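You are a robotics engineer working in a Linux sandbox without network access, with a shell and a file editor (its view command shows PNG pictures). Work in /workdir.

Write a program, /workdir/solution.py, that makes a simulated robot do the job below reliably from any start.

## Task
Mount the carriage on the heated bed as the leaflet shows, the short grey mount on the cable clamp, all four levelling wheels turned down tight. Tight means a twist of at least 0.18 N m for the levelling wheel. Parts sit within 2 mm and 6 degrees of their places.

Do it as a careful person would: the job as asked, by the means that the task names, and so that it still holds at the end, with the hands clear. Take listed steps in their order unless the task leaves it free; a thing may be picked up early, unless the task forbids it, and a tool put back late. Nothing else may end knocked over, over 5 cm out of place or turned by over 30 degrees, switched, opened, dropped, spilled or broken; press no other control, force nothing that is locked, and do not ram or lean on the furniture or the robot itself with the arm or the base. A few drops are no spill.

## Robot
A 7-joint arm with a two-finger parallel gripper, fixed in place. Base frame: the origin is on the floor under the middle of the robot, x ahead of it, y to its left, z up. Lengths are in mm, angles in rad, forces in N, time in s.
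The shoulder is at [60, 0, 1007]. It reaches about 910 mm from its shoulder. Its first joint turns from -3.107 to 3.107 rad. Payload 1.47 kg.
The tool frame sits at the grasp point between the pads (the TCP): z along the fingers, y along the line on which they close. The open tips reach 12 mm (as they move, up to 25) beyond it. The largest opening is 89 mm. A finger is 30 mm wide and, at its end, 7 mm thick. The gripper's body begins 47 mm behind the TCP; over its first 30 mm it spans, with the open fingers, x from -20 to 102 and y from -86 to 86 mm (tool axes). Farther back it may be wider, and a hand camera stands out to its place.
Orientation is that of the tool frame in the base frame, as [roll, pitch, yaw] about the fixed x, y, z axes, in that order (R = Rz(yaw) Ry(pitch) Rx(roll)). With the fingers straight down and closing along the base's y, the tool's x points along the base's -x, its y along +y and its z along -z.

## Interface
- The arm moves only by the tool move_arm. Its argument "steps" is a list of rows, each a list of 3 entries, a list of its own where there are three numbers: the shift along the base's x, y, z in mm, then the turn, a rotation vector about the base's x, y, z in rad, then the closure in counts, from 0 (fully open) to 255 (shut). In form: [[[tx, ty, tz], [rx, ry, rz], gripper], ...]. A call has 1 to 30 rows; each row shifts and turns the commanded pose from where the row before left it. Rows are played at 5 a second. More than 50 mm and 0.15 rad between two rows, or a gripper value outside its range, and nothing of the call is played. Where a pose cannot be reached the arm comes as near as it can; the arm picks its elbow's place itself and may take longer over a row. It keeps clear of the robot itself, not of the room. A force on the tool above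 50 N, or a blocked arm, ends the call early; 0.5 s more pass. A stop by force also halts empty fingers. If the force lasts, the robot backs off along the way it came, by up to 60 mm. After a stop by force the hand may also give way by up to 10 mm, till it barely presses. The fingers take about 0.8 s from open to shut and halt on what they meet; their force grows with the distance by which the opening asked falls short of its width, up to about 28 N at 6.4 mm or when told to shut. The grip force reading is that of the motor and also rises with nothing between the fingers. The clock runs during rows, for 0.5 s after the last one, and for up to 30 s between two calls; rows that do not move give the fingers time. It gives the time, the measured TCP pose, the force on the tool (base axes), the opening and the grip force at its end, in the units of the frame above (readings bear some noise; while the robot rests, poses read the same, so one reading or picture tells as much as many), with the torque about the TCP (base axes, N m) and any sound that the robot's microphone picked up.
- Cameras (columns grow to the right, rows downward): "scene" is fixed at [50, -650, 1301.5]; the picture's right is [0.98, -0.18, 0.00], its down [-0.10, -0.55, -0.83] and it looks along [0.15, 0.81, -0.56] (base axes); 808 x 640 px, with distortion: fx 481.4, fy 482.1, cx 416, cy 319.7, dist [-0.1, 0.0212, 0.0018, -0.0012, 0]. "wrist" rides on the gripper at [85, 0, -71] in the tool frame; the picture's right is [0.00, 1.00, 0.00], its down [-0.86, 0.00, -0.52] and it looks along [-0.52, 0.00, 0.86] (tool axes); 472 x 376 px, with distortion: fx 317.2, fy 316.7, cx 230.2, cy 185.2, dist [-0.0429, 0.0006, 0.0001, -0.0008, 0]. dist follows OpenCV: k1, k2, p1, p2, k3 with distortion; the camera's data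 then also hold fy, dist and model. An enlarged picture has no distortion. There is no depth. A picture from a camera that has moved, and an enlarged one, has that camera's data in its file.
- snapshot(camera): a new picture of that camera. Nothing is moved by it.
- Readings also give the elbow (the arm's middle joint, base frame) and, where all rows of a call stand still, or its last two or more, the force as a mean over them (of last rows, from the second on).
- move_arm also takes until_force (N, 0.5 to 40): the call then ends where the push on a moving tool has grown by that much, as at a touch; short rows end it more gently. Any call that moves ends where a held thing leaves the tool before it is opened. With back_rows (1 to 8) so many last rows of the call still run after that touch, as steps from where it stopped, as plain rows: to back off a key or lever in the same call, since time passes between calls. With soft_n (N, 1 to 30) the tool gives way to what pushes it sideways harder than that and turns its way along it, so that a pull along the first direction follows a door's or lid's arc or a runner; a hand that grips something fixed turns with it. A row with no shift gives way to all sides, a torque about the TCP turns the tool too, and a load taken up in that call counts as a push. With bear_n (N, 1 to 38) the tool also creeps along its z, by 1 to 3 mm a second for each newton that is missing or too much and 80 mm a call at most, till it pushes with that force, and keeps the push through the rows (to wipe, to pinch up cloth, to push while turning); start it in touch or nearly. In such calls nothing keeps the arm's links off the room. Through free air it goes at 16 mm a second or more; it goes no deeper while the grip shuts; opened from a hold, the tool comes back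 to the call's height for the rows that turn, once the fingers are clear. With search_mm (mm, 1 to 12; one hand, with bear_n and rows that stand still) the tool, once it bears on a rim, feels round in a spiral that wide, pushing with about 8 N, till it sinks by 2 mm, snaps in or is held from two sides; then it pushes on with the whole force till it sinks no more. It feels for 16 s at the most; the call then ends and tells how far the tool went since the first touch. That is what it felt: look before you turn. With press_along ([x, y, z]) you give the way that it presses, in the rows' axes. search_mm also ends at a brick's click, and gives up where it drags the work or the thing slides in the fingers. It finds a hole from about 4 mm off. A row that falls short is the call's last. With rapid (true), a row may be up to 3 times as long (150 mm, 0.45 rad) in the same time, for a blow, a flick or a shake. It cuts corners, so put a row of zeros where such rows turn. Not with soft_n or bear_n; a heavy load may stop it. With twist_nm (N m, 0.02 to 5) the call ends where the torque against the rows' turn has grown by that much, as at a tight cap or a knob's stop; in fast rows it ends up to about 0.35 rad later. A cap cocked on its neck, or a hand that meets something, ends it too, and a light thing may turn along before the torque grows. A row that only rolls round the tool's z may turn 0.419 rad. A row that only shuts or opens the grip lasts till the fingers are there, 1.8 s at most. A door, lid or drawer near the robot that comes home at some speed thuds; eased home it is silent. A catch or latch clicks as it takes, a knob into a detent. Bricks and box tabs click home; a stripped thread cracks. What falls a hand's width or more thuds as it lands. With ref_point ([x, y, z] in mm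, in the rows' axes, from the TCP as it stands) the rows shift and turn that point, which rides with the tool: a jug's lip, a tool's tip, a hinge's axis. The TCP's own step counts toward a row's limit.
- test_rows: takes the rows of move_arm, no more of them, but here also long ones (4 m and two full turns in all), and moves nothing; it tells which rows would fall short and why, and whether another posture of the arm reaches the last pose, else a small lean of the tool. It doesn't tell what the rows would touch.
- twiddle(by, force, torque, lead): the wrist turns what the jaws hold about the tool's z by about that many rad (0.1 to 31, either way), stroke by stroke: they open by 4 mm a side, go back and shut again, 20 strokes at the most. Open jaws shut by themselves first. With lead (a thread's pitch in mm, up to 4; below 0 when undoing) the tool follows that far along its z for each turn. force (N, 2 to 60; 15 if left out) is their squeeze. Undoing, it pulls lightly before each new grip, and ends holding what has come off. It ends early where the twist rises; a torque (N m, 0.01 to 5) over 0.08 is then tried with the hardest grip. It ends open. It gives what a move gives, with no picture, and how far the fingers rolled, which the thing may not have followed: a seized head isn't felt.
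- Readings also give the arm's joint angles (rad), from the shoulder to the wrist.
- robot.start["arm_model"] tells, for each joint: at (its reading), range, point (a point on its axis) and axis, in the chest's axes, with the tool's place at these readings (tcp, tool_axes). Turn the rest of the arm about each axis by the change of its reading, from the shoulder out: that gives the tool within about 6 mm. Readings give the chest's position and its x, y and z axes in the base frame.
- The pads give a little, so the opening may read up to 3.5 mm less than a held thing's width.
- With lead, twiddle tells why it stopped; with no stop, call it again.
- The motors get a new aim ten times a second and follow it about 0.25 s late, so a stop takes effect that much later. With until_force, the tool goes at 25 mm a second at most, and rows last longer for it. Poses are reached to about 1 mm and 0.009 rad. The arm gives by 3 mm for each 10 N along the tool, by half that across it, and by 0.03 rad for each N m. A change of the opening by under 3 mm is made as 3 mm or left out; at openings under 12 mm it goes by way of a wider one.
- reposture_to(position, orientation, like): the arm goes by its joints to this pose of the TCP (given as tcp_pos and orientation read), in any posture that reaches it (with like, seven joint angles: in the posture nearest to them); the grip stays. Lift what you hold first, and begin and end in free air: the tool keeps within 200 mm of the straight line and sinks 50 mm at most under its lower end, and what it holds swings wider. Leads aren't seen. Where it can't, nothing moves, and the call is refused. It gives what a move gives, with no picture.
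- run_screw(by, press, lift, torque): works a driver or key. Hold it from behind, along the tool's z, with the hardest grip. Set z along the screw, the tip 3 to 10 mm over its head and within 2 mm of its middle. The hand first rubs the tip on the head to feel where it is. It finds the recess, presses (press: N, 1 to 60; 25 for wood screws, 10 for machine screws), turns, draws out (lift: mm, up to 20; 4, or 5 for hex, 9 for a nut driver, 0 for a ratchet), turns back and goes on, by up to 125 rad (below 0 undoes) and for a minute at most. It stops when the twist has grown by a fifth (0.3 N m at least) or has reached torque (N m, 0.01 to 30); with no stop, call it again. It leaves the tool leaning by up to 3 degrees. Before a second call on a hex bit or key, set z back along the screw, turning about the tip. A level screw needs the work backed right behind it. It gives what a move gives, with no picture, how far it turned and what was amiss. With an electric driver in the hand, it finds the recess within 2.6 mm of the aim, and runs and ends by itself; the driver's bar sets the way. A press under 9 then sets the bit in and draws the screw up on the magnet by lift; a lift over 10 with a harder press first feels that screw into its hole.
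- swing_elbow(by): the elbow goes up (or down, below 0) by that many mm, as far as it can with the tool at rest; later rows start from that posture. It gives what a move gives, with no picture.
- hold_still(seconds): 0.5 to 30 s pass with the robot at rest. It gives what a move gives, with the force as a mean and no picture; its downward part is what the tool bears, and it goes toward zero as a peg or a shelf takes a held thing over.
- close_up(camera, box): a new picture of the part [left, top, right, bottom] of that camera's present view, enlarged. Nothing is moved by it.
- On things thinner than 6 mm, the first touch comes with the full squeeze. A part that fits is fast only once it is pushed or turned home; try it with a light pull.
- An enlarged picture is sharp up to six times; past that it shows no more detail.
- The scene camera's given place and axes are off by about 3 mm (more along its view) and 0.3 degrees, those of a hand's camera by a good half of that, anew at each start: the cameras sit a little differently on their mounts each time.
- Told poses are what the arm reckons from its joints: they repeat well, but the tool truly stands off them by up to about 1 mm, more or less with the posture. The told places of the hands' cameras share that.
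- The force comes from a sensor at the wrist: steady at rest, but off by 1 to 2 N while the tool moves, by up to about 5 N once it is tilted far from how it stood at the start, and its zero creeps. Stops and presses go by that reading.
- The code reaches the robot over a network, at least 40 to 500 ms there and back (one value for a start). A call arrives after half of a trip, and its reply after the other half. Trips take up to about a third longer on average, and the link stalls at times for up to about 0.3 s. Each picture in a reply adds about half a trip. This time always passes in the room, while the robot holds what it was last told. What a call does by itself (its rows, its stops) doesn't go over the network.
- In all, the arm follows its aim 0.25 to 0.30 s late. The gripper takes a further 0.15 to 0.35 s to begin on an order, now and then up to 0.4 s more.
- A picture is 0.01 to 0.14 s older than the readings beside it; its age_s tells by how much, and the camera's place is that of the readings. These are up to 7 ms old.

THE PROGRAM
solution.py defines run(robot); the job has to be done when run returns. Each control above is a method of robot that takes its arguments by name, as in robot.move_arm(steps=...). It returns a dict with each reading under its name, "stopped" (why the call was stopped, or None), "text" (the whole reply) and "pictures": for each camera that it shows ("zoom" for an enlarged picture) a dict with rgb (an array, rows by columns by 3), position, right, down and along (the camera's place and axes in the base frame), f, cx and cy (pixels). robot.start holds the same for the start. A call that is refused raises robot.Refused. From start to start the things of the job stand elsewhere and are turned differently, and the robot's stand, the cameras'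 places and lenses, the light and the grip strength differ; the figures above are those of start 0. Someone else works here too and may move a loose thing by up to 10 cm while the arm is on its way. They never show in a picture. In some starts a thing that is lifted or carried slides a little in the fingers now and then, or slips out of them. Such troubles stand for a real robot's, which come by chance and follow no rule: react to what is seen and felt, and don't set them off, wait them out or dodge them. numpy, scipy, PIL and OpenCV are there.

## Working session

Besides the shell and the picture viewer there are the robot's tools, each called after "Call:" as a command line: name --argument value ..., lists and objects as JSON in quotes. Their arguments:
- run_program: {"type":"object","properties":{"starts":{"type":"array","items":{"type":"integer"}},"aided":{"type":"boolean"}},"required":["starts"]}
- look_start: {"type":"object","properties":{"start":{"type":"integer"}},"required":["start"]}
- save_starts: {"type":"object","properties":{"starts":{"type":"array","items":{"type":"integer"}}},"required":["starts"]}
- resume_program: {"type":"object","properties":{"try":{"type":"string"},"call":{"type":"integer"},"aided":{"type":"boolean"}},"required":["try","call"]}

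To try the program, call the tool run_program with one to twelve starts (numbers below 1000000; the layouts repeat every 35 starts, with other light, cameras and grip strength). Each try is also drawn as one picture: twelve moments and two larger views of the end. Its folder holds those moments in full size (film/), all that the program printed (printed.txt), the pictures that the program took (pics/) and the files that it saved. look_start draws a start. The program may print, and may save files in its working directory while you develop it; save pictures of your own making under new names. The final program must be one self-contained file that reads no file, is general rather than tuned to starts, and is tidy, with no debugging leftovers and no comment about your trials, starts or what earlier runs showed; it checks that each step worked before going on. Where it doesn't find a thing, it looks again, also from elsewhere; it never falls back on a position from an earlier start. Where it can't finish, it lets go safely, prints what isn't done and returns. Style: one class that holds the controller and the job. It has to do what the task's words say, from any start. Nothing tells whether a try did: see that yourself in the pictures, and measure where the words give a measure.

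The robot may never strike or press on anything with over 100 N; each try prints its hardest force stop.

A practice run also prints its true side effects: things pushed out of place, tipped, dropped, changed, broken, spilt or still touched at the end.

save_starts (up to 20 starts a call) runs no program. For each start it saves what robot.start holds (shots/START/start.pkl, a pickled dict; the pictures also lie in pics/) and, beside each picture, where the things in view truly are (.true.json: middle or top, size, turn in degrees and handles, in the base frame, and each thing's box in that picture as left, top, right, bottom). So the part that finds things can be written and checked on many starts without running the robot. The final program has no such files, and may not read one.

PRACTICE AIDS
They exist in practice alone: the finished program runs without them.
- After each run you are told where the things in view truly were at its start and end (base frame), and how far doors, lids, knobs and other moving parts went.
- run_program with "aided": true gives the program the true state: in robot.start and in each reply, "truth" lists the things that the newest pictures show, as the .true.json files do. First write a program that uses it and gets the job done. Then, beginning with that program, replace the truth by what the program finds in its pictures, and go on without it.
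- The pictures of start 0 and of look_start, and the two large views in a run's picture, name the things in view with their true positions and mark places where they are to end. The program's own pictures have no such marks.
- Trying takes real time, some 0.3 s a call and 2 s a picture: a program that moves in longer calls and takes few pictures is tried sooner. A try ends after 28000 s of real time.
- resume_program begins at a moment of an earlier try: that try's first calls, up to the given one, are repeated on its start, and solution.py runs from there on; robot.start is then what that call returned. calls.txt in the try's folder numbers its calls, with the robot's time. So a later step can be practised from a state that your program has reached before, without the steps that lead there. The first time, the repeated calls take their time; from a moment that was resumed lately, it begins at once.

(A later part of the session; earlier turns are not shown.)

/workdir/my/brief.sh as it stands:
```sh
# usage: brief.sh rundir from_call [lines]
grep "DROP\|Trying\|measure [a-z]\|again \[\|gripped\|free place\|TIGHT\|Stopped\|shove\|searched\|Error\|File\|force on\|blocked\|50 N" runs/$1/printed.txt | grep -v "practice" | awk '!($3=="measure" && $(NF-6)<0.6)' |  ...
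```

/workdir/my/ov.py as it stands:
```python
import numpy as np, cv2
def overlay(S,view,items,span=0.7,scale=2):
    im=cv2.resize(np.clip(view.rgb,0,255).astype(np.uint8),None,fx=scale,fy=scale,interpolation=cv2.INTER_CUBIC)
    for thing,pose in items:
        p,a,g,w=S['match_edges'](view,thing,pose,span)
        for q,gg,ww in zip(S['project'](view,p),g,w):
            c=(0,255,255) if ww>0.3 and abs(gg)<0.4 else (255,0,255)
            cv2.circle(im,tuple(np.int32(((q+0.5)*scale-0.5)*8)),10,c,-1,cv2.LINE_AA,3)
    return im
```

Call:
run_program --starts '[12,14,15,16,18,19,21,22]'

```text
start 12: the program ran to its end; ended at 882 s after 496 calls; force stops 0; side effects: none; picture: runs/018_start12/film.png
truly, at the start (base frame, mm): cable clamp middle [369.0, 219.0, 746.0], turned 21.0 degrees; short bed mount middle [458.0, 366.0, 747.0], turned 50.0 degrees; tall bed mount middle [671.0, 374.0, 749.0], turned -20.0 degrees; tall bed mount middle [453.0, 446.0, 749.0], turned 9.0 degrees; tall bed mount middle [602.0, 535.0, 749.0], turned -129.0 degrees; bed carriage middle [622.0, 28.0, 751.0], turned 60.0 degrees; levelling wheel middle [272.0, 359.0, 746.0], turned -76.0 degrees; levelling wheel middle [485.0, 97.0, 746.0], turned -2.0 degrees; levelling wheel middle [397.0, 434.0, 746.0], turned -36.0 degrees; levelling wheel middle [493.0, 529.0, 746.0], turned -48.0 degrees; heated bed middle [552.0, 269.0, 766.0], turned -45.0 degrees
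truly, at the end (base frame, mm): cable clamp middle [558.0, 342.0, 760.0], turned -47.0 degrees; tall bed mount middle [465.0, 282.0, 763.0], turned -23.0 degrees; tall bed mount middle [558.0, 181.0, 763.0], turned -23.0 degrees; tall bed mount middle [637.0, 256.0, 763.0], turned -154.0 degrees; bed carriage middle [552.0, 268.0, 783.0], turned 133.0 degrees; levelling wheel middle [637.0, 256.0, 781.0], turned 114.0 degrees; levelling wheel middle [558.0, 182.0, 781.0], turned 136.0 degrees; levelling wheel middle [545.0, 355.0, 781.0], turned -26.0 degrees; levelling wheel middle [466.0, 282.0, 781.0], turned -88.0 degrees; heated bed middle [552.0, 269.0, 766.0], turned -47.0 degrees; leaflet middle [858.0, 427.0, 873.0], turned -40.0 degrees
0.76 -2.25]
 668.3 #383 wheel [-0.33 -0.01  2.18] 0.0 0.86 [ 0.01  0.45  0.37  1.98 -0.23  0.76 -2.25]
 679.6 #388 wheel [0.83 0.46 1.6 ] 0.0 0.87 [ 0.04  0.44  0.34  1.99 -0.22  0.74 -2.26]
 693.8 #395 wheel [ 0.09 -0.06  0.94] 0.0 0.87 [ 0.02  0.45  0.35  1.98 -0.21  0.75 -2.27]
   # 397 move_arm ['stopped in row 11: the torque grew by the amount asked; the commanded pose is now the measured one']
 716.4 #410 TIGHT [0.1  0.08 0.05 0.12 0.11 0.1  0.26 0.16 0.23 0.2  0.19 0.07 0.29]
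 719.4 #413 track [-1.07 -0.88 -0.  ] -47.02 0.99
 719.4 #414 height levelling wheel [ 0.26 -1.08  1.61] [ 0.   -0.    0.06] 0.84 1.0
 725.3 #418 measure levelling wheel [271.05 358.91 740.79] lean 0.0 q 0.87 flat 0.87 share 1.0 score 0.7
 731.1 #421 again [0.29 0.14 0.11] 0.84 headroom 295.58 lean 0.0 38.0 cost 0.0 room 20.0 20.0
 735.5 #424 gripped 38.0 short -0.34
 735.5 #425 in hand [ 0.26  0.04 26.95] 0.87
 744.6 #428 grasp 38.0 moved 0.03 0.87
 744.6 #429 track [0.22 0.58 0.  ] -47.11 0.99
 744.6 #429 screw [ 0.17 -0.11  0.  ] 0.86
 747.2 #430 settled [-0.13 -0.36 10.56]
 748.9 #431 lowered [-0.36 -0.08  5.26] [-0.4, -0.1, 0.4] True
 759.1 #434 thread 2.49 depth 3.64 [-3.3, 0.1, 2.9] [-0.01, 0.01, 0.02]
 765.5 #437 wheel [-0.06 -0.18  5.05] 0.0 0.86 [ 0.28  0.74  0.18  1.46 -0.15  0.96 -2.33]
 777.2 #442 wheel [-0.47  0.19  4.21] 0.0 0.84 [ 0.29  0.73  0.16  1.46 -0.13  0.96 -2.34]
 789.8 #448 wheel [-0.13  0.16  3.83] 0.0 0.85 [ 0.29  0.73  0.17  1.47 -0.14  0.96 -2.33]
 803.3 #453 wheel [-0.2  -0.25  2.99] 0.01 0.84 [ 0.28  0.73  0.18  1.47 -0.15  0.95 -2.33]
 815.9 #458 wheel [0.17 0.22 2.44] 0.0 0.87 [ 0.3   0.73  0.16  1.47 -0.14  0.96 -2.33]
 829.5 #463 wheel [-0.18  0.17  1.46] 0.0 0.85 [ 0.29  0.73  0.17  1.47 -0.13  0.95 -2.33]
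 840.9 #468 wheel [0.3  0.24 1.01] 0.0 0.83 [ 0.28  0.74  0.19  1.47 -0.15  0.95 -2.32]
   # 470 move_arm ['stopped in row 13: the torque grew by the amount asked; the commanded pose is now the measured one']
 856.6 #478 not yet tight [0.16 0.22 0.2  0.18 0.25 0.12 0.07 0.23]
 862.2 #481 wheel [-0.24 -1.06  0.48] 0.0 0.85 [ 0.29  0.73  0.17  1.47 -0.14  0.95 -2.33]
   # 486 move_arm ['stopped in row 2: the torque grew by the amount asked; the commanded pose is now the measured one']
 872.6 #489 TIGHT [0.16 0.22 0.2  0.18 0.25 0.12 0.07 0.23 0.16 0.3  0.34]
 875.8 #492 track [0.29 0.18 0.  ] -47.35 0.99
 875.8 #493 height levelling wheel [-1.12 -0.21  2.39] [ 0.   -0.   -0.02] 0.82 1.0
The carriage is mounted and all four wheels are tight.

start 14: the program ran to its end; ended at 882 s after 484 calls; force stops 0; side effects: none; picture: runs/018_start14/film.png
truly, at the start (base frame, mm): cable clamp middle [522.0, 116.0, 746.0], turned 163.0 degrees; short bed mount middle [348.0, 340.0, 747.0], turned -61.0 degrees; tall bed mount middle [409.0, 541.0, 749.0], turned -165.0 degrees; tall bed mount middle [272.0, 328.0, 749.0], turned -133.0 degrees; tall bed mount middle [489.0, 577.0, 749.0], turned -50.0 degrees; bed carriage middle [695.0, 193.0, 751.0], turned 40.0 degrees; levelling wheel middle [382.0, 203.0, 746.0], turned -125.0 degrees; levelling wheel middle [328.0, 463.0, 746.0], turned 66.0 degrees; levelling wheel middle [476.0, 491.0, 746.0], turned 138.0 degrees; levelling wheel middle [384.0, 401.0, 746.0], turned -111.0 degrees; stepper driver middle [111.0, 658.0, 757.0], turned -45.0 degrees; memory stick middle [149.0, 694.0, 763.0], turned -45.0 degrees; stepper driver middle [87.0, 682.0, 757.0], turned -45.0 degrees; relay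 middle [123.0, 720.0, 760.0], turned -45.0 degrees; stepper driver middle [63.0, 706.0, 757.0], turned -45.0 degrees; blue fuse middle [100.0, 743.0, 755.0], turned -45.0 degrees
truly, at the end (base frame, mm): cable clamp middle [522.0, 377.0, 760.0], turned -47.0 degrees; short bed mount middle [510.0, 390.0, 764.0], turned -68.0 degrees; tall bed mount middle [602.0, 291.0, 763.0], turned -159.0 degrees; tall bed mount middle [430.0, 318.0, 763.0], turned -44.0 degrees; bed carriage middle [516.0, 304.0, 783.0], turned -47.0 degrees; levelling wheel middle [523.0, 217.0, 781.0], turned 29.0 degrees; levelling wheel middle [430.0, 317.0, 781.0], turned 10.0 degrees; levelling wheel middle [602.0, 291.0, 781.0], turned -145.0 degrees; levelling wheel middle [510.0, 391.0, 781.0], turned -80.0 degrees; heated bed middle [516.0, 304.0, 766.0], turned -47.0 degrees; leaflet middle [701.0, 572.0, 873.0], turned -49.0 degrees
0.43  0.36  0.01  2.06 -0.01  0.72 -2.43]
 635.1 #364 wheel [-0.56  0.33  4.27] 0.0 0.87 [ 0.45  0.36 -0.01  2.06 -0.    0.73 -2.43]
 647.2 #369 wheel [-0.12 -0.14  3.49] 0.01 0.88 [ 0.44  0.36  0.    2.06 -0.    0.72 -2.43]
 659.4 #374 wheel [ 0.01 -0.08  2.86] 0.0 0.86 [ 0.41  0.36  0.03  2.06 -0.01  0.72 -2.43]
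 671.7 #379 wheel [0.01 0.1  2.35] 0.0 0.88 [ 0.41  0.36  0.03  2.07 -0.02  0.71 -2.42]
 685.6 #384 wheel [-0.09 -0.18  1.75] 0.0 0.85 [ 0.43  0.36  0.01  2.07 -0.    0.71 -2.43]
 697.7 #389 wheel [1.02 0.47 1.3 ] 0.0 0.86 [ 0.4   0.37  0.04  2.06 -0.02  0.71 -2.42]
   # 393 move_arm ['stopped in row 10: the torque grew by the amount asked; the commanded pose is now the measured one']
 721.2 #404 TIGHT [0.09 0.12 0.11 0.13 0.13 0.15 0.19 0.21 0.17 0.36 0.32]
 724.3 #407 track [-1.36 -0.26  0.  ] -46.85 0.99
 724.3 #408 height levelling wheel [ 0.47 -0.84  1.39] [ 0.   -0.    0.08] 0.8 1.0
 735.0 #415 measure levelling wheel [476.01 491.76 740.58] lean 0.0 q 0.84 flat 0.84 share 1.0 score 0.68
 744.1 #418 again [-0.24 -0.44  0.13] 0.84 headroom 51.4 lean 0.0 38.0 cost 0.0 room 14.29 14.29
 749.2 #421 gripped 38.0 short -0.05
 749.2 #422 in hand [-0.49 -0.18 27.17] 0.85
 754.6 #424 grasp 38.0 moved 0.06 0.88
 754.6 #425 track [ 0.35 -1.14  0.  ] -47.07 0.99
 754.6 #425 screw [ 0.12  0.08 -0.  ] 0.76
 762.0 #430 settled [ 0.59 -0.08 10.04]
 764.0 #431 lowered [-0.01  0.24  5.14] [-1.2, 1.2, -0.2] True
 774.3 #434 thread 2.47 depth 3.56 [-2.6, 2.6, 2.4] [0.01, -0.18, 0.02]
 780.3 #437 wheel [-0.39  0.52  4.72] 0.0 0.86 [-0.08  0.83  0.77  1.54 -0.64  1.03 -2.08]
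 792.3 #442 wheel [0.19 0.14 4.29] 0.0 0.85 [-0.07  0.83  0.76  1.54 -0.63  1.04 -2.08]
 805.1 #447 wheel [-0.04 -0.02  3.52] 0.0 0.85 [-0.08  0.83  0.76  1.54 -0.63  1.03 -2.08]
 817.2 #452 wheel [-0.29 -0.16  2.97] 0.0 0.84 [-0.08  0.83  0.77  1.54 -0.64  1.04 -2.07]
 829.8 #457 wheel [0.24 0.29 2.29] 0.0 0.83 [-0.09  0.84  0.78  1.54 -0.65  1.03 -2.07]
 842.6 #462 wheel [-0.01 -0.1   1.72] 0.0 0.85 [-0.08  0.83  0.76  1.54 -0.64  1.03 -2.08]
 855.4 #467 wheel [-0.16  0.13  1.17] 0.0 0.84 [-0.08  0.84  0.77  1.54 -0.65  1.03 -2.08]
   # 470 move_arm ['stopped in row 11: the torque grew by the amount asked; the commanded pose is now the measured one']
 871.6 #477 TIGHT [0.09 0.16 0.25 0.08 0.14 0.34 0.33]
 874.7 #480 track [ 0.16 -0.39 -0.  ] -46.94 0.97
 874.7 #481 height levelling wheel [ 0.43 -0.19  1.22] [-0.   -0.    0.17] 0.82 1.0
The carriage is mounted and all four wheels are tight.

start 15: the program ran to its end; ended at 865 s after 495 calls; force stops 0; side effects: none; picture: runs/018_start15/film.png
truly, at the start (base frame, mm): cable clamp middle [327.0, 371.0, 746.0], turned 72.0 degrees; short bed mount middle [620.0, 341.0, 747.0], turned -76.0 degrees; tall bed mount middle [369.0, 553.0, 749.0], turned -50.0 degrees; tall bed mount middle [312.0, 204.0, 749.0], turned 90.0 degrees; tall bed mount middle [190.0, 420.0, 749.0], turned 97.0 degrees; bed carriage middle [525.0, 84.0, 751.0], turned 61.0 degrees; levelling wheel middle [218.0, 333.0, 746.0], turned 138.0 degrees; levelling wheel middle [294.0, 520.0, 746.0], turned 72.0 degrees; levelling wheel middle [368.0, 146.0, 746.0], turned -27.0 degrees; levelling wheel middle [244.0, 250.0, 746.0], turned 135.0 degrees; heated bed middle [445.0, 304.0, 766.0], turned -45.0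 degrees; leaflet middle [693.0, 506.0, 873.0], turned -45.0 degrees
truly, at the end (base frame, mm): cable clamp middle [452.0, 377.0, 760.0], turned -47.0 degrees; short bed mount middle [439.0, 391.0, 764.0], turned -30.0 degrees; tall bed mount middle [453.0, 217.0, 763.0], turned -82.0 degrees; tall bed mount middle [531.0, 290.0, 763.0], turned 86.0 degrees; tall bed mount middle [360.0, 317.0, 763.0], turned 69.0 degrees; bed carriage middle [445.0, 304.0, 783.0], turned 133.0 degrees; levelling wheel middle [452.0, 217.0, 781.0], turned -100.0 degrees; levelling wheel middle [439.0, 391.0, 781.0], turned 98.0 degrees; levelling wheel middle [360.0, 317.0, 781.0], turned -33.0 degrees; levelling wheel middle [531.0, 291.0, 781.0], turned 76.0 degrees; heated bed middle [445.0, 304.0, 766.0], turned -47.0 degrees; leaflet middle [693.0, 506.0, 873.0], turned -45.0 degrees
heel [-0.13  0.08  2.18] 0.0 0.87 [ 0.6   0.19 -0.09  2.32  0.03  0.62 -2.48]
 678.8 #394 wheel [ 0.03 -0.05  1.56] 0.0 0.86 [ 0.64  0.2  -0.12  2.31  0.03  0.63 -2.48]
 691.8 #399 wheel [-0.13  0.07  0.87] 0.0 0.86 [ 0.59  0.2  -0.09  2.32  0.03  0.62 -2.48]
   # 401 move_arm ['stopped in row 11: the torque grew by the amount asked; the commanded pose is now the measured one']
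 714.8 #414 not yet tight [0.06 0.07 0.05 0.09 0.06 0.18 0.05 0.16 0.1  0.31 0.2  0.22 0.23]
 720.8 #417 wheel [-0.8  -0.46  0.39] 0.0 0.87 [ 0.56  0.2  -0.06  2.32  0.02  0.62 -2.43]
   # 420 move_arm ['stopped in row 2: the torque grew by the amount asked; the commanded pose is now the measured one']
 727.2 #422 TIGHT [0.06 0.07 0.05 0.09 0.06 0.18 0.05 0.16 0.1  0.31 0.2  0.22 0.23 0.16 0.35]
 730.3 #425 track [-0.12  0.52  0.  ] -46.92 0.97
 730.3 #426 height levelling wheel [-0.27 -0.19  1.06] [0.   0.   0.33] 0.87 1.0
 735.6 #430 measure levelling wheel [243.94 249.33 740.02] lean 0.0 q 0.87 flat 0.87 share 1.0 score 0.68
 740.5 #433 again [0.26 0.5  0.17] 0.81 headroom 357.54 lean 0.0 38.0 cost 0.0 room 13.12 20.0
 745.0 #436 gripped 38.0 short -0.72
 745.0 #437 in hand [ 0.64 -0.14 26.64] 0.86
 749.3 #439 grasp 38.0 moved 0.03 0.86
 749.3 #440 track [ 0.38 -0.54  0.  ] -47.01 0.99
 749.3 #440 screw [ 0.33 -0.12  0.  ] 0.88
 751.6 #441 settled [-0.03 -0.38 10.65]
 753.5 #442 lowered [-0.19 -0.16  5.25] [0.4, 0.3, 0.5] True
 763.5 #445 thread 2.52 depth 3.45 [-0.5, 0.6, 2.8] [-0.05, 0.11, 0.01]
 769.2 #448 wheel [-0.38 -0.01  4.7 ] 0.0 0.88 [ 0.45  0.48  0.11  1.88 -0.07  0.79 -2.44]
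 781.4 #453 wheel [-0.05  0.06  3.9 ] 0.0 0.87 [ 0.46  0.48  0.1   1.89 -0.06  0.78 -2.45]
 793.8 #458 wheel [0.07 0.08 3.28] 0.0 0.88 [ 0.48  0.47  0.08  1.89 -0.06  0.77 -2.45]
 805.5 #463 wheel [-0.14 -0.36  2.74] 0.0 0.86 [ 0.47  0.48  0.09  1.89 -0.06  0.78 -2.45]
 817.4 #468 wheel [ 0.18 -0.08  2.32] 0.0 0.85 [ 0.45  0.48  0.12  1.89 -0.08  0.78 -2.44]
 829.1 #473 wheel [-0.17  0.02  1.81] 0.0 0.88 [ 0.46  0.48  0.1   1.89 -0.07  0.77 -2.44]
 840.5 #478 wheel [0.18 0.32 0.89] 0.0 0.87 [ 0.46  0.48  0.1   1.88 -0.06  0.79 -2.45]
   # 480 move_arm ['stopped in row 12: the torque grew by the amount asked; the commanded pose is now the measured one']
 856.7 #488 TIGHT [0.11 0.17 0.2  0.32 0.25 0.16 0.23 0.3 ]
 859.6 #491 track [ 0.49 -0.6  -0.  ] -47.16 0.97
 859.6 #492 height levelling wheel [ 0.9  -0.61  1.85] [ 0.   -0.    0.26] 0.85 1.0
The carriage is mounted and all four wheels are tight.

start 16: the program ran to its end; ended at 1133 s after 550 calls; force stops 0; side effects: none; picture: runs/018_start16/film.png
truly, at the start (base frame, mm): cable clamp middle [494.0, 82.0, 746.0], turned 96.0 degrees; short bed mount middle [171.0, 378.0, 747.0], turned -176.0 degrees; tall bed mount middle [286.0, 507.0, 749.0], turned 85.0 degrees; tall bed mount middle [375.0, 465.0, 749.0], turned 129.0 degrees; tall bed mount middle [237.0, 332.0, 749.0], turned -65.0 degrees; bed carriage middle [610.0, 161.0, 751.0], turned 37.0 degrees; levelling wheel middle [294.0, 248.0, 746.0], turned -53.0 degrees; levelling wheel middle [452.0, 552.0, 746.0], turned -37.0 degrees; levelling wheel middle [353.0, 169.0, 746.0], turned 91.0 degrees; levelling wheel middle [474.0, 469.0, 746.0], turned -58.0 degrees; heated bed middle [445.0, 304.0, 766.0], turned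 -45.0 degrees; leaflet middle [730.0, 492.0, 873.0], turned -43.0 degrees
truly, at the end (base frame, mm): cable clamp middle [452.0, 378.0, 760.0], turned -47.0 degrees; short bed mount middle [439.0, 390.0, 764.0], turned 154.0 degrees; tall bed mount middle [532.0, 291.0, 763.0], turned -155.0 degrees; tall bed mount middle [453.0, 218.0, 763.0], turned 98.0 degrees; tall bed mount middle [359.0, 318.0, 763.0], turned -82.0 degrees; bed carriage middle [446.0, 304.0, 783.0], turned 133.0 degrees; levelling wheel middle [531.0, 291.0, 781.0], turned 55.0 degrees; levelling wheel middle [452.0, 217.0, 781.0], turned 8.0 degrees; levelling wheel middle [439.0, 391.0, 781.0], turned -173.0 degrees; levelling wheel middle [360.0, 317.0, 781.0], turned -8.0 degrees; heated bed middle [445.0, 304.0, 766.0], turned -47.0 degrees; leaflet middle [730.0, 492.0, 873.0], turned -43.0 degrees
pped in row 10: the torque grew by the amount asked; the commanded pose is now the measured one']
 922.1 #451 TIGHT [0.08 0.02 0.08 0.08 0.08 0.12 0.14 0.12 0.1  0.34 0.35]
 925.5 #454 track [ 0.57  0.3  -0.  ] -46.64 1.0
 925.5 #455 height levelling wheel [ 0.4  -0.47  1.05] [ 0.   -0.    0.02] 0.86 1.0
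 931.8 #459 measure levelling wheel [293.84 247.5  740.6 ] lean 0.0 q 0.92 flat 0.92 share 1.0 score 0.72
 940.0 #462 again [0.44 0.36 0.15] 0.88 headroom 335.55 lean 0.0 38.0 cost 0.0 room 6.95 9.7
 948.7 #467 gripped 38.1 short -0.49
 948.7 #468 in hand [ 0.1  -0.15 27.02] 0.89
   # 469 move_arm ['stopped in row 6: the held thing left the tool; the commanded pose is now the measured one']
Trying again: the levelling wheel slipped out of the fingers
 957.6 #473 track [-0.68  0.23  0.  ] -46.58 0.99
 957.6 #474 height levelling wheel [-0.74  1.27  2.26] [-0.    0.    0.02] 0.24 0.03
 964.2 #478 measure levelling wheel [301.6  257.87 740.57] lean 0.0 q 0.94 flat 0.94 share 1.0 score 0.72
 970.7 #481 again [0.04 0.16 0.15] 0.84 headroom 296.02 lean 0.0 38.0 cost 0.0 room 8.91 11.75
 976.6 #484 gripped 38.1 short -0.05
 976.6 #485 in hand [ 0.03 -0.25 27.19] 0.87
 983.0 #487 grasp 38.1 moved 0.03 0.87
 983.0 #488 track [-0.34 -0.09 -0.  ] -46.57 0.99
 983.0 #488 screw [ 0.25 -0.03  0.  ] 0.8
 987.5 #490 settled [ 0.03 -0.17 11.41]
 989.7 #491 lowered [ 0.2  -0.17  5.31] [0.6, 0.0, 1.6] True
1001.6 #494 thread 2.5 depth 3.29 [0.7, -0.1, 1.0] [0.06, 0.08, -0.01]
1007.8 #497 wheel [-0.18 -0.02  4.35] 0.0 0.86 [ 0.39  0.48  0.18  1.88 -0.11  0.79 -2.43]
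1021.4 #502 wheel [0.17 0.17 3.97] 0.0 0.86 [ 0.41  0.48  0.15  1.88 -0.11  0.79 -2.43]
1035.4 #507 wheel [-0.3  -0.66  3.33] 0.0 0.88 [ 0.38  0.48  0.18  1.88 -0.12  0.78 -2.42]
1051.1 #513 wheel [ 0.03 -0.15  2.7 ] 0.0 0.86 [ 0.41  0.48  0.16  1.88 -0.12  0.79 -2.43]
1065.4 #518 wheel [0.19 0.12 1.99] 0.0 0.87 [ 0.38  0.49  0.19  1.87 -0.13  0.8  -2.42]
1079.8 #523 wheel [-0.19 -0.21  1.45] 0.0 0.85 [ 0.38  0.49  0.19  1.89 -0.13  0.78 -2.41]
1096.4 #529 wheel [-0.11 -0.01  0.75] 0.0 0.85 [ 0.39  0.49  0.17  1.89 -0.11  0.78 -2.43]
   # 531 move_arm ['stopped in row 10: the torque grew by the amount asked; the commanded pose is now the measured one']
1121.4 #543 TIGHT [0.15 0.1  0.1  0.12 0.14 0.21 0.25 0.22 0.17 0.09 0.37 0.34]
1124.9 #546 track [ 0.55 -0.43  0.  ] -47.35 0.97
1124.9 #547 height levelling wheel [ 0.67 -0.1   1.1 ] [0.   0.   0.21] 0.86 1.0
The carriage is mounted and all four wheels are tight.

start 18: the program ran to its end; ended at 789 s after 483 calls; force stops 0; side effects: none; picture: runs/018_start18/film.png
truly, at the start (base frame, mm): cable clamp middle [444.0, 177.0, 746.0], turned 25.0 degrees; short bed mount middle [307.0, 351.0, 747.0], turned -4.0 degrees; tall bed mount middle [388.0, 327.0, 749.0], turned 95.0 degrees; tall bed mount middle [449.0, 524.0, 749.0], turned -138.0 degrees; tall bed mount middle [678.0, 367.0, 749.0], turned -114.0 degrees; bed carriage middle [710.0, 115.0, 751.0], turned -52.0 degrees; levelling wheel middle [565.0, 443.0, 746.0], turned 59.0 degrees; levelling wheel middle [343.0, 436.0, 746.0], turned 46.0 degrees; levelling wheel middle [334.0, 289.0, 746.0], turned -127.0 degrees; levelling wheel middle [477.0, 426.0, 746.0], turned -93.0 degrees; stepper driver middle [146.0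, 623.0, 757.0], turned -45.0 degrees; memory stick middle [185.0, 658.0, 763.0], turned -45.0 degrees; heated bed middle [552.0, 269.0, 766.0], turned -45.0 degrees; relay middle [158.0, 684.0, 760.0], turned -45.0 degrees
truly, at the end (base frame, mm): cable clamp middle [558.0, 342.0, 760.0], turned -47.0 degrees; short bed mount middle [545.0, 355.0, 764.0], turned -25.0 degrees; tall bed mount middle [559.0, 182.0, 763.0], turned 75.0 degrees; tall bed mount middle [637.0, 256.0, 763.0], turned -168.0 degrees; tall bed mount middle [466.0, 282.0, 763.0], turned -52.0 degrees; bed carriage middle [551.0, 269.0, 783.0], turned -47.0 degrees; levelling wheel middle [545.0, 355.0, 781.0], turned 39.0 degrees; levelling wheel middle [466.0, 282.0, 781.0], turned 0.0 degrees; levelling wheel middle [558.0, 182.0, 781.0], turned 16.0 degrees; levelling wheel middle [637.0, 256.0, 781.0], turned 85.0 degrees; heated bed middle [552.0, 269.0, 766.0], turned -47.0 degrees; leaflet middle [814.0, 459.0, 873.0], turned -47.0 degrees
 -0.04  4.67] 0.0 0.85 [ 0.4   0.41 -0.05  1.98  0.03  0.74 -2.43]
 566.0 #362 wheel [-0.07  0.27  4.04] 0.0 0.87 [ 0.37  0.41 -0.02  1.99  0.01  0.74 -2.52]
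 578.1 #368 wheel [ 0.07 -0.08  3.31] 0.0 0.86 [ 0.37  0.41 -0.02  1.99  0.02  0.74 -2.43]
 591.0 #373 wheel [-0.08  0.23  2.83] 0.0 0.87 [ 0.38  0.41 -0.02  1.98  0.    0.74 -2.51]
 602.2 #378 wheel [0.3  0.14 2.07] 0.0 0.88 [ 0.36  0.42 -0.01  1.98  0.01  0.74 -2.52]
 615.2 #385 wheel [0.13 0.41 1.36] 0.0 0.87 [ 0.36  0.42 -0.01  1.99  0.    0.73 -2.51]
 628.0 #391 wheel [ 0.14 -0.26  0.82] 0.0 0.87 [ 0.36  0.42 -0.    1.98  0.    0.74 -2.51]
   # 393 move_arm ['stopped in row 10: the torque grew by the amount asked; the commanded pose is now the measured one']
 647.1 #405 TIGHT [0.05 0.03 0.1  0.15 0.15 0.1  0.06 0.15 0.22 0.18 0.26 0.28]
 649.9 #408 track [-1.44 -0.97 -0.  ] -47.42 0.99
 649.9 #409 height levelling wheel [ 0.38 -0.42  1.12] [-0.   -0.    0.17] 0.86 1.0
 659.2 #416 measure levelling wheel [476.66 426.98 740.21] lean 0.0 q 0.93 flat 0.93 share 1.0 score 0.69
 664.2 #419 again [0.15 0.02 0.11] 0.83 headroom 121.01 lean 0.0 38.0 cost 0.0 room 20.0 20.0
 669.6 #423 gripped 37.6 short 0.44
 669.6 #424 in hand [-0.34  0.31 27.79] 0.87
 677.8 #427 grasp 37.6 moved 0.06 0.83
 677.8 #428 track [-0.55  0.55 -0.  ] -47.44 0.99
 677.8 #428 screw [ 0.41 -0.06  0.  ] 0.87
 681.0 #430 settled [ 0.28  0.03 11.22]
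 682.9 #431 lowered [0.19 0.   5.22] [-0.2, 0.3, 0.8] True
 692.8 #434 thread 2.49 depth 3.88 [0.2, 0.1, 3.4] [-0.06, -0.04, 0.02]
 698.2 #437 wheel [0.07 0.23 4.75] 0.0 0.87 [-0.04  0.83  0.64  1.45 -0.54  1.03 -2.12]
 709.3 #442 wheel [0.01 0.05 3.95] 0.0 0.86 [-0.04  0.83  0.63  1.45 -0.53  1.03 -2.12]
 720.3 #447 wheel [0.03 0.07 3.29] 0.0 0.86 [-0.06  0.84  0.66  1.45 -0.56  1.04 -2.21]
 732.6 #452 wheel [0.19 0.21 3.02] 0.0 0.85 [-0.04  0.83  0.64  1.46 -0.54  1.02 -2.11]
 744.2 #457 wheel [-0.08  0.25  2.17] 0.0 0.85 [-0.05  0.84  0.65  1.46 -0.56  1.03 -2.1 ]
 755.9 #462 wheel [0.09 0.49 1.48] 0.0 0.83 [-0.04  0.84  0.64  1.46 -0.55  1.03 -2.11]
 769.1 #469 wheel [-0.1   0.14  0.95] 0.0 0.85 [-0.04  0.84  0.64  1.44 -0.54  1.04 -2.11]
   # 471 move_arm ['stopped in row 12: the torque grew by the amount asked; the commanded pose is now the measured one']
 781.0 #476 TIGHT [0.08 0.19 0.2  0.26 0.39]
 783.9 #479 track [-0.43 -2.02 -0.  ] -47.41 0.96
 783.9 #480 height levelling wheel [ 0.44 -0.11  0.92] [-0.  -0.   0.1] 0.83 1.0
The carriage is mounted and all four wheels are tight.

start 19: the program ran to its end; ended at 483 s after 284 calls; force stops 0; side effects: none; picture: runs/018_start19/film.png
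truly, at the start (base frame, mm): cable clamp middle [418.0, 216.0, 746.0], turned 80.0 degrees; short bed mount middle [361.0, 464.0, 747.0], turned 171.0 degrees; tall bed mount middle [478.0, 233.0, 749.0], turned -26.0 degrees; tall bed mount middle [550.0, 456.0, 749.0], turned -32.0 degrees; tall bed mount middle [285.0, 373.0, 749.0], turned 169.0 degrees; bed carriage middle [733.0, 154.0, 751.0], turned -138.0 degrees; levelling wheel middle [464.0, 442.0, 746.0], turned 73.0 degrees; levelling wheel middle [407.0, 314.0, 746.0], turned 32.0 degrees; levelling wheel middle [611.0, 588.0, 746.0], turned -45.0 degrees; levelling wheel middle [359.0, 373.0, 746.0], turned 58.0 degrees; heated bed middle [587.0, 304.0, 766.0], turned -45.0 degrees
truly, at the end (base frame, mm): cable clamp middle [591.0, 376.0, 760.0], turned -44.0 degrees; tall bed mount middle [673.0, 293.0, 763.0], turned -29.0 degrees; tall bed mount middle [501.0, 313.0, 763.0], turned -36.0 degrees; tall bed mount middle [597.0, 217.0, 763.0], turned 129.0 degrees; bed carriage middle [587.0, 303.0, 783.0], turned 135.0 degrees; levelling wheel middle [464.0, 442.0, 746.0], turned 73.0 degrees; levelling wheel middle [407.0, 314.0, 746.0], turned 32.0 degrees; levelling wheel middle [611.0, 588.0, 746.0], turned -45.0 degrees; levelling wheel middle [359.0, 373.0, 746.0], turned 58.0 degrees; heated bed middle [587.0, 303.0, 766.0], turned -45.0 degrees; leaflet middle [842.0, 433.0, 873.0], turned -47.0 degrees
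gain: the arm fell short of its goal
 386.3 #224 measure levelling wheel [611.39 587.42 740.41] lean 0.0 q 0.8 flat 0.8 share 1.0 score 0.64
 386.3 #224 shove [-0.85  0.53  0.  ] -890.15
   # 226 move_arm ['out of reach, approached as far as the arm can: row 1 (row 1: the arm is stretched; short by 5.0 mm and 0.07 rad)']
Trying again: the arm fell short of its goal
 400.1 #233 measure levelling wheel [611.37 587.22 740.4 ] lean 0.0 q 0.78 flat 0.78 share 1.0 score 0.65
 400.1 #233 shove [-0.85  0.53  0.  ] -888.47
   # 235 move_arm ['out of reach, approached as far as the arm can: row 1 (row 1: the arm is stretched; short by 6.0 mm and 0.052 rad)']
Trying again: the arm fell short of its goal
 413.9 #242 measure levelling wheel [611.06 587.16 740.42] lean 0.0 q 0.82 flat 0.82 share 1.0 score 0.65
 413.9 #242 shove [-0.85  0.53  0.  ] -885.92
   # 244 move_arm ['out of reach, approached as far as the arm can: row 1 (row 1: the arm is stretched; short by 5.0 mm and 0.07 rad)']
Trying again: the arm fell short of its goal
 428.0 #251 measure levelling wheel [611.24 587.14 740.41] lean 0.0 q 0.78 flat 0.78 share 1.0 score 0.65
 428.0 #251 shove [-0.85  0.53  0.  ] -887.03
   # 253 move_arm ['out of reach, approached as far as the arm can: row 1 (row 1: the arm is stretched; short by 5.0 mm and 0.052 rad)']
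Trying again: the arm fell short of its goal
 442.1 #260 measure levelling wheel [611.35 587.36 740.41] lean 0.0 q 0.8 flat 0.8 share 1.0 score 0.64
 442.1 #260 shove [-0.85  0.53  0.  ] -889.33
   # 262 move_arm ['out of reach, approached as far as the arm can: row 1 (row 1: the arm is stretched; short by 5.0 mm and 0.07 rad)']
Trying again: the arm fell short of its goal
 455.6 #269 measure levelling wheel [611.07 587.38 740.42] lean 0.0 q 0.78 flat 0.78 share 1.0 score 0.64
 455.6 #269 shove [-0.85  0.53  0.  ] -887.66
   # 271 move_arm ['out of reach, approached as far as the arm can: row 1 (row 1: the arm is stretched; short by 6.0 mm and 0.052 rad)']
Trying again: the arm fell short of its goal
 469.1 #278 measure levelling wheel [611.31 587.39 740.44] lean 0.0 q 0.84 flat 0.84 share 1.0 score 0.65
 469.1 #278 shove [-0.85  0.53  0.  ] -889.33
   # 280 move_arm ['out of reach, approached as far as the arm can: row 1 (row 1: the arm is stretched; short by 6.0 mm and 0.052 rad)']
Trying again: the arm fell short of its goal
Stopped: the levelling wheel could not be mounted. Not mounted: levelling wheel, levelling wheel, levelling wheel, levelling wheel.

start 21: the program ran to its end; ended at 937 s after 515 calls; force stops 0; side effects: none; picture: runs/018_start21/film.png
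truly, at the start (base frame, mm): cable clamp middle [548.0, 14.0, 746.0], turned 126.0 degrees; short bed mount middle [501.0, 450.0, 747.0], turned 24.0 degrees; tall bed mount middle [325.0, 240.0, 749.0], turned 141.0 degrees; tall bed mount middle [209.0, 469.0, 749.0], turned 21.0 degrees; tall bed mount middle [398.0, 637.0, 749.0], turned 153.0 degrees; bed carriage middle [604.0, 160.0, 751.0], turned -60.0 degrees; levelling wheel middle [447.0, 112.0, 746.0], turned -116.0 degrees; levelling wheel middle [329.0, 418.0, 746.0], turned 134.0 degrees; levelling wheel middle [188.0, 401.0, 746.0], turned -110.0 degrees; levelling wheel middle [351.0, 556.0, 746.0], turned -35.0 degrees
truly, at the end (base frame, mm): cable clamp middle [452.0, 377.0, 760.0], turned -47.0 degrees; short bed mount middle [439.0, 391.0, 764.0], turned -9.0 degrees; tall bed mount middle [531.0, 291.0, 763.0], turned -22.0 degrees; bed carriage middle [445.0, 304.0, 783.0], turned -47.0 degrees; levelling wheel middle [531.0, 291.0, 781.0], turned -135.0 degrees; levelling wheel middle [439.0, 391.0, 781.0], turned 121.0 degrees; levelling wheel middle [360.0, 317.0, 781.0], turned 60.0 degrees; levelling wheel middle [452.0, 217.0, 781.0], turned 75.0 degrees; heated bed middle [445.0, 304.0, 766.0], turned -47.0 degrees; leaflet middle [723.0, 477.0, 873.0], turned -48.0 degrees
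0.0 0.88 [ 0.1   0.21  0.4   2.31 -0.15  0.64 -2.32]
 730.4 #412 wheel [ 0.13 -0.24  2.24] 0.0 0.88 [ 0.13  0.21  0.37  2.31 -0.13  0.63 -2.34]
 744.3 #417 wheel [-0.28 -0.12  1.44] 0.0 0.88 [ 0.07  0.22  0.43  2.31 -0.16  0.64 -2.32]
 756.7 #422 wheel [0.47 0.85 0.97] 0.0 0.87 [ 0.09  0.22  0.41  2.31 -0.15  0.64 -2.33]
   # 424 move_arm ['stopped in row 12: the torque grew by the amount asked; the commanded pose is now the measured one']
 773.1 #432 not yet tight [0.04 0.11 0.12 0.12 0.26 0.21 0.12 0.17]
 779.0 #435 wheel [-1.48 -0.63  0.55] 0.0 0.89 [ 0.04  0.22  0.47  2.31 -0.18  0.63 -2.34]
   # 439 move_arm ['stopped in row 2: the torque grew by the amount asked; the commanded pose is now the measured one']
 788.6 #442 TIGHT [0.04 0.11 0.12 0.12 0.26 0.21 0.12 0.17 0.21 0.14 0.3 ]
 791.5 #445 track [-0.25 -0.09  0.  ] -47.07 0.98
 791.5 #446 height levelling wheel [-0.43 -0.14  1.02] [-0.    0.   -0.07] 0.84 1.0
 796.7 #450 measure levelling wheel [446.79 111.98 740.3 ] lean 0.0 q 0.9 flat 0.9 share 1.0 score 0.67
 801.9 #453 again [0.1  0.22 0.18] 0.84 headroom 300.84 lean 0.0 38.0 cost 0.0 room 16.81 20.0
 807.1 #456 gripped 37.5 short -0.12
 807.1 #457 in hand [ 0.15  0.01 27.09] 0.84
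 810.8 #459 grasp 37.5 moved 0.06 0.87
 810.8 #460 track [0.1  0.16 0.  ] -47.14 0.99
 810.8 #460 screw [ 0.13 -0.06  0.  ] 0.89
 814.6 #462 settled [-0.17  0.37 10.93]
 816.5 #463 lowered [0.05 0.61 5.43] [0.1, -0.4, 0.1] True
 826.8 #466 thread 2.43 depth 3.57 [0.8, 2.0, 3.0] [0.0, 0.07, 0.03]
 832.5 #469 wheel [0.01 0.09 4.85] 0.0 0.88 [ 0.13  0.53  0.47  1.87 -0.32  0.82 -2.26]
 846.8 #474 wheel [-0.36  0.05  4.26] 0.0 0.85 [ 0.13  0.52  0.47  1.88 -0.33  0.81 -2.25]
 859.0 #479 wheel [-0.26  0.46  3.48] 0.0 0.86 [ 0.13  0.53  0.48  1.88 -0.32  0.81 -2.26]
 872.6 #484 wheel [ 0.14 -0.43  3.02] 0.0 0.87 [ 0.12  0.53  0.48  1.87 -0.33  0.81 -2.25]
 886.1 #489 wheel [-0.02  0.02  2.34] 0.0 0.85 [ 0.12  0.53  0.49  1.88 -0.34  0.81 -2.25]
 898.6 #494 wheel [0.23 0.22 1.58] 0.0 0.87 [ 0.12  0.53  0.48  1.88 -0.34  0.81 -2.25]
 913.9 #500 wheel [-0.17 -0.16  0.9 ] 0.0 0.85 [ 0.12  0.54  0.49  1.88 -0.34  0.81 -2.25]
   # 502 move_arm ['stopped in row 12: the torque grew by the amount asked; the commanded pose is now the measured one']
 927.6 #508 TIGHT [0.16 0.18 0.2  0.23 0.3  0.28]
 930.7 #511 track [ 0.41 -0.62 -0.  ] -47.15 0.99
 930.7 #512 height levelling wheel [ 0.77 -0.59  1.52] [ 0.   -0.    0.35] 0.8 1.0
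The carriage is mounted and all four wheels are tight.

start 22: the program ran to its end; ended at 849 s after 500 calls; force stops 0; side effects: none; picture: runs/018_start22/film.png
truly, at the start (base frame, mm): cable clamp middle [448.0, 80.0, 746.0], turned -19.0 degrees; short bed mount middle [474.0, 453.0, 747.0], turned -10.0 degrees; tall bed mount middle [541.0, 592.0, 749.0], turned 3.0 degrees; tall bed mount middle [267.0, 277.0, 749.0], turned 1.0 degrees; tall bed mount middle [475.0, 587.0, 749.0], turned 116.0 degrees; bed carriage middle [622.0, 107.0, 751.0], turned -58.0 degrees; levelling wheel middle [364.0, 460.0, 746.0], turned 88.0 degrees; levelling wheel middle [420.0, 398.0, 746.0], turned -176.0 degrees; levelling wheel middle [344.0, 260.0, 746.0], turned 86.0 degrees; levelling wheel middle [322.0, 406.0, 746.0], turned -120.0 degrees; heated bed middle [516.0, 304.0, 766.0], turned -45.0 degrees
truly, at the end (base frame, mm): cable clamp middle [522.0, 377.0, 760.0], turned -47.0 degrees; short bed mount middle [510.0, 390.0, 764.0], turned -18.0 degrees; tall bed mount middle [430.0, 318.0, 763.0], turned 44.0 degrees; tall bed mount middle [602.0, 291.0, 763.0], turned -26.0 degrees; tall bed mount middle [523.0, 218.0, 763.0], turned 139.0 degrees; bed carriage middle [517.0, 304.0, 783.0], turned -47.0 degrees; levelling wheel middle [430.0, 317.0, 781.0], turned 36.0 degrees; levelling wheel middle [510.0, 391.0, 781.0], turned -46.0 degrees; levelling wheel middle [602.0, 291.0, 781.0], turned -76.0 degrees; levelling wheel middle [523.0, 217.0, 781.0], turned 31.0 degrees; heated bed middle [516.0, 304.0, 766.0], turned -47.0 degrees; leaflet middle [796.0, 456.0, 873.0], turned -47.0 degrees
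 0.46  2.06 -0.26  0.74 -2.22]
 622.7 #385 wheel [-0.03 -0.28  3.82] 0.0 0.89 [ 0.03  0.39  0.43  2.06 -0.24  0.74 -2.24]
 633.8 #390 wheel [0.11 0.23 3.18] 0.0 0.88 [-0.01  0.4   0.46  2.06 -0.26  0.74 -2.33]
 646.6 #395 wheel [ 0.03 -0.03  2.55] 0.0 0.88 [ 0.    0.4   0.46  2.06 -0.26  0.74 -2.23]
 657.8 #400 wheel [-0.2  -0.12  2.04] 0.0 0.87 [ 0.01  0.4   0.44  2.06 -0.25  0.73 -2.24]
 669.4 #405 wheel [ 0.01 -0.02  1.32] 0.0 0.87 [-0.    0.41  0.46  2.06 -0.26  0.74 -2.23]
 681.3 #410 wheel [-0.    0.08  0.72] 0.0 0.86 [-0.02  0.41  0.48  2.06 -0.27  0.73 -2.23]
   # 412 move_arm ['stopped in row 10: the torque grew by the amount asked; the commanded pose is now the measured one']
 699.7 #422 TIGHT [0.01 0.08 0.14 0.11 0.1  0.12 0.09 0.32 0.23 0.26]
 702.6 #425 track [-0.04  0.27  0.  ] -47.27 1.0
 702.6 #426 height levelling wheel [ 0.53 -0.7   1.14] [ 0.   -0.    0.11] 0.83 1.0
 707.4 #430 measure levelling wheel [345.42 259.43 741.51] lean 0.0 q 0.94 flat 0.94 share 1.0 score 0.69
 712.8 #433 again [-0.56 -0.21  0.06] 0.86 headroom 324.33 lean 0.0 38.0 cost 0.0 room 9.65 9.65
 718.2 #437 gripped 37.2 short -0.11
 718.2 #438 in hand [-0.06 -0.06 26.97] 0.87
 727.1 #441 grasp 37.2 moved 0.03 0.88
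 727.1 #442 track [-0.3   0.42 -0.  ] -47.31 0.99
 727.1 #442 screw [ 0.31 -0.19  0.  ] 0.86
 729.4 #443 settled [ 0.   -0.36 10.74]
 731.1 #444 lowered [ 0.12 -0.34  5.23] [-0.4, -0.2, 0.4] True
 741.0 #447 thread 2.47 depth 3.26 [-1.4, -0.1, 3.0] [0.0, -0.03, 0.0]
 746.5 #450 wheel [-0.23 -0.42  4.86] 0.0 0.85 [ 0.28  0.69  0.27  1.55 -0.21  0.93 -2.31]
 758.3 #455 wheel [0.1  0.06 4.44] 0.0 0.87 [ 0.26  0.69  0.29  1.56 -0.22  0.93 -2.3 ]
 771.9 #460 wheel [-0.32 -0.04  3.15] 0.0 0.88 [ 0.27  0.68  0.28  1.57 -0.22  0.92 -2.3 ]
 785.8 #465 wheel [-0.13  0.22  2.74] 0.0 0.84 [ 0.28  0.68  0.27  1.57 -0.21  0.92 -2.3 ]
 799.0 #470 wheel [0.08 0.03 2.27] 0.0 0.86 [ 0.27  0.69  0.28  1.57 -0.23  0.92 -2.29]
 810.0 #475 wheel [-0.14 -0.27  1.66] 0.0 0.83 [ 0.27  0.68  0.27  1.57 -0.21  0.92 -2.31]
 822.3 #481 wheel [ 0.24 -0.1   0.81] 0.0 0.87 [ 0.26  0.69  0.29  1.57 -0.23  0.92 -2.29]
   # 483 move_arm ['stopped in row 12: the torque grew by the amount asked; the commanded pose is now the measured one']
 839.9 #493 TIGHT [0.1  0.15 0.2  0.21 0.21 0.27 0.22 0.15 0.17 0.28]
 842.7 #496 track [-0.02 -0.32  0.  ] -47.59 0.88
 842.7 #497 height levelling wheel [ 0.68 -0.9   2.05] [ 0.   -0.    0.13] 0.82 1.0
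The carriage is mounted and all four wheels are tight.
```

```bash
cd /workdir; sh my/brief.sh 018_start19 150 40; grep -n "survey" runs/018_start19/printed.txt | cut -c1-900; cat my/t12.py; cat my/rl.py
```

```text
 #152 measure carriage [732.81 153.83 740.36] lean 0.0 q 0.7 flat 0.7
 #171 measure carriage [732.59 153.51 740.22] lean 0.0 q 0.75 flat 0.75
 #173 again [-0.07 0.04 -0.09] 0.79 lean 0.0 82.0 cost 0.0 room 20.0 20.0
 #176 gripped 82.1 short 0.08
 #197 measure wheel [611.48 587.59 740.42] lean 0.0 q 0.81 flat 0.81
 #197 shove [-0.85 0.53 0. ] -891.97
Trying again: the arm fell short of its goal
 #206 measure wheel [611.18 587.46 740.41] lean 0.0 q 0.79 flat 0.79
 #206 shove [-0.85 0.53 0. ] -888.95
Trying again: the arm fell short of its goal
 #215 measure wheel [611.31 587.08 740.41] lean 0.0 q 0.8 flat 0.8
 #215 shove [-0.85 0.53 0. ] -887.02
Trying again: the arm fell short of its goal
 #224 measure wheel [611.39 587.42 740.41] lean 0.0 q 0.8 flat 0.8
 #224 shove [-0.85 0.53 0. ] -890.15
Trying again: the arm fell short of its goal
 #233 measure wheel [611.37 587.22 740.4 ] lean 0.0 q 0.78 flat 0.78
 #233 shove [-0.85 0.53 0. ] -888.47
Trying again: the arm fell short of its goal
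 #242 measure wheel [611.06 587.16 740.42] lean 0.0 q 0.82 flat 0.82
 #242 shove [-0.85 0.53 0. ] -885.92
Trying again: the arm fell short of its goal
 #251 measure wheel [611.24 587.14 740.41] lean 0.0 q 0.78 flat 0.78
 #251 shove [-0.85 0.53 0. ] -887.03
Trying again: the arm fell short of its goal
 #260 measure wheel [611.35 587.36 740.41] lean 0.0 q 0.8 flat 0.8
 #260 shove [-0.85 0.53 0. ] -889.33
Trying again: the arm fell short of its goal
 #269 measure wheel [611.07 587.38 740.42] lean 0.0 q 0.78 flat 0.78
 #269 shove [-0.85 0.53 0. ] -887.66
Trying again: the arm fell short of its goal
 #278 measure wheel [611.31 587.39 740.44] lean 0.0 q 0.84 flat 0.84
 #278 shove [-0.85 0.53 0. ] -889.33
Trying again: the arm fell short of its goal
Stopped: the wheel could not be mounted. Not mounted: levelling wheel, levelling wheel, levelling wheel, levelling wheel.
1:  18.9 #13 survey [(0.95, 'level', 613, 589), (0.93, 'level', 466, 444), (0.91, 'tall ', 552, 455), (0.9, 'tall ', 284, 374), (0.89, 'level', 408, 314), (0.89, 'short', 361, 466), (0.88, 'level', 359, 374), (0.87, 'carri', 734, 152), (0.85, 'level', 464, 441), (0.84, 'tall ', 480, 232), (0.8, 'cable', 418, 215), (0.76, 'carri', 793, -107), (0.7, 'carri', 739, 147), (0.67, 'carri', 733, 150), (0.67, 'carri', 933, 35), (0.63, 'short', 739, 236), (0.27, 'short', 600, 372), (0.23, 'short', 539, 262), (0.21, 'short', 538, 264), (-0.05, 'tall ', 612, 588), (-0.07, 'short', 592, 363), (-0.08, 'tall ', 465, 443), (-0.13, 'short', 568, 211), (-0.19, 'short', 613, 384), (-0.28, 'tall ', 358, 373), (-0.29, 'short', 618, 378), (-0.29, 'tall ', 407, 314), (-0.33, 'short', 496, 324), (-0.47, 'short', 562, 239), (-0.49, 'short', 541, 252), (-0.51, 'tall ', 464, 441), (-0.58, 'short', 590, 195), (-0.6
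62: 287.4 #167 survey [(0.97, 'level', 611, 588), (0.95, 'level', 465, 443), (0.92, 'level', 408, 314), (0.91, 'level', 359, 373), (0.88, 'level', 463, 442), (0.86, 'carri', 732, 152), (0.81, 'carri', 792, -106), (0.74, 'carri', 920, 35), (0.72, 'carri', 735, 149), (0.7, 'short', 735, 240), (0.65, 'carri', 732, 151), (0.27, 'short', 538, 260), (0.09, 'short', 536, 263), (-0.05, 'tall ', 464, 441), (-0.05, 'tall ', 610, 587), (-0.25, 'tall ', 407, 314), (-0.25, 'short', 613, 382), (-0.25, 'tall ', 358, 373), (-0.48, 'short', 588, 193), (-0.48, 'short', 539, 254), (-0.48, 'tall ', 463, 442), (-0.49, 'short', 792, -139), (-0.5, 'short', 495, 283), (-0.58, 'short', 616, 378), (-0.65, 'short', 562, 237), (-0.71, 'short', 816, 22), (-0.72, 'short', 561, 215)]
from rl import *
from t11 import cases,T
import time
def setup(name,n):
    c=[c for c in cases(name) if c[1]==n][0]; name,n,kind,xyz,lean,q,placed=c; r=Run(name); thing=T[kind]
    job=S.BedAssembler(type('R',(),dict(start=r.start,Refused=Exception))); job.state=r.state(n)
    for k,v in r.job.items(): setattr(job,k,v)
    job.placed=[(t,S.frame(p)) for t,p in S.STEPS[:placed]]
    w=n
    while r.calls[w-1][0]!='snapshot': w-=1
    wide=r.view(w,job.assembly); close=r.view(n,job.assembly); job.look=lambda *a:close
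    spots=S.spot_parts(wide,thing,job.wood,job.bench); tgt=S.project(wide,xyz); spot=min(spots,key=lambda s:S.length(S.middle_of(s[1])-tgt))
    p=job.measure(wide,thing,spot[1]); job.map_bench(wide,[(thing,p)]); return job,thing,p
for a in sys.argv[1:]:
    name,ns=a.split(':')
    for n in map(int,ns.split(',')):
        job,thing,p=setup(name,n); t=time.process_time(); g=job.choose_grip(thing,p,0.0); t=time.process_time()-t
        print(name,n,thing.name,S.carry(S.inv(job.bed),p[:3,3]).round(),'lean %.2f'%S.lean_of(p),'-> w %.1f lean %.2f cost %.0f handlean %.2f room %.1f known %.1f ease %.0f  %.0fs'%(g.width,g.lean,g.cost,np.pi-S.lean_of(g.goal),S.room(g.goal,g.width+6.5,job.obstacles(thing,p)),S.room(g.goal,g.width+6.5,job.obstacles(thing,p,0.)),job.ease(g.goal),t))
import sys,pickle,glob; sys.path.insert(0,'/workdir/my')
import sol as S, numpy as np, cv2
from ov import overlay; from showlog import sheet
np.set_printoptions(precision=2,suppress=True,linewidth=200)
class Run:
    def __init__(s,name):
        s.dir=glob.glob(f'/workdir/runs/{name}*')[0]
        s.start,s.calls=pickle.load(open(s.dir+'/calls.pkl','rb')); s.job=pickle.load(open(s.dir+'/job.pkl','rb'))
    def state(s,n):
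        while s.calls[n-1][0] in('close_up','snapshot') or isinstance(s.calls[n-1][2],str): n-=1
        return s.calls[n-1][2]
    def tool(s,n):
        r=s.state(n); return S.frame(r['tcp_pos'],S.Rotation.from_euler('xyz',r['orientation']).as_rotvec())
    def view(s,n,screens=()):
        (c,p),=s.calls[n-1][2]['pictures'].items(); p=dict(p)
        p['rgb']=s.rgb(n)
        v=S.view_of(p,[(S.finger_shape(s.state(n)['opening']),s.tool(n))]+list(screens)); v.eye=s.tool(n)@s.job['camera']@s.job.get('mount',np.eye(4)); return v
    def rgb(s,n):
        files=sorted((f for f in glob.glob(s.dir+'/pics/*.png') if '/000_' not in f),key=lambda f:int(f.split('/')[-1].split('_')[0]))
        ns=s.pics(); files=files[len(files)-len(ns):]
        return cv2.imread(files[ns.index(n)])[...,::-1]
    def pics(s): return [i+1 for i,c in enumerate(s.calls) if c[0] in('close_up','snapshot') and not isinstance(c[2],str)]
```

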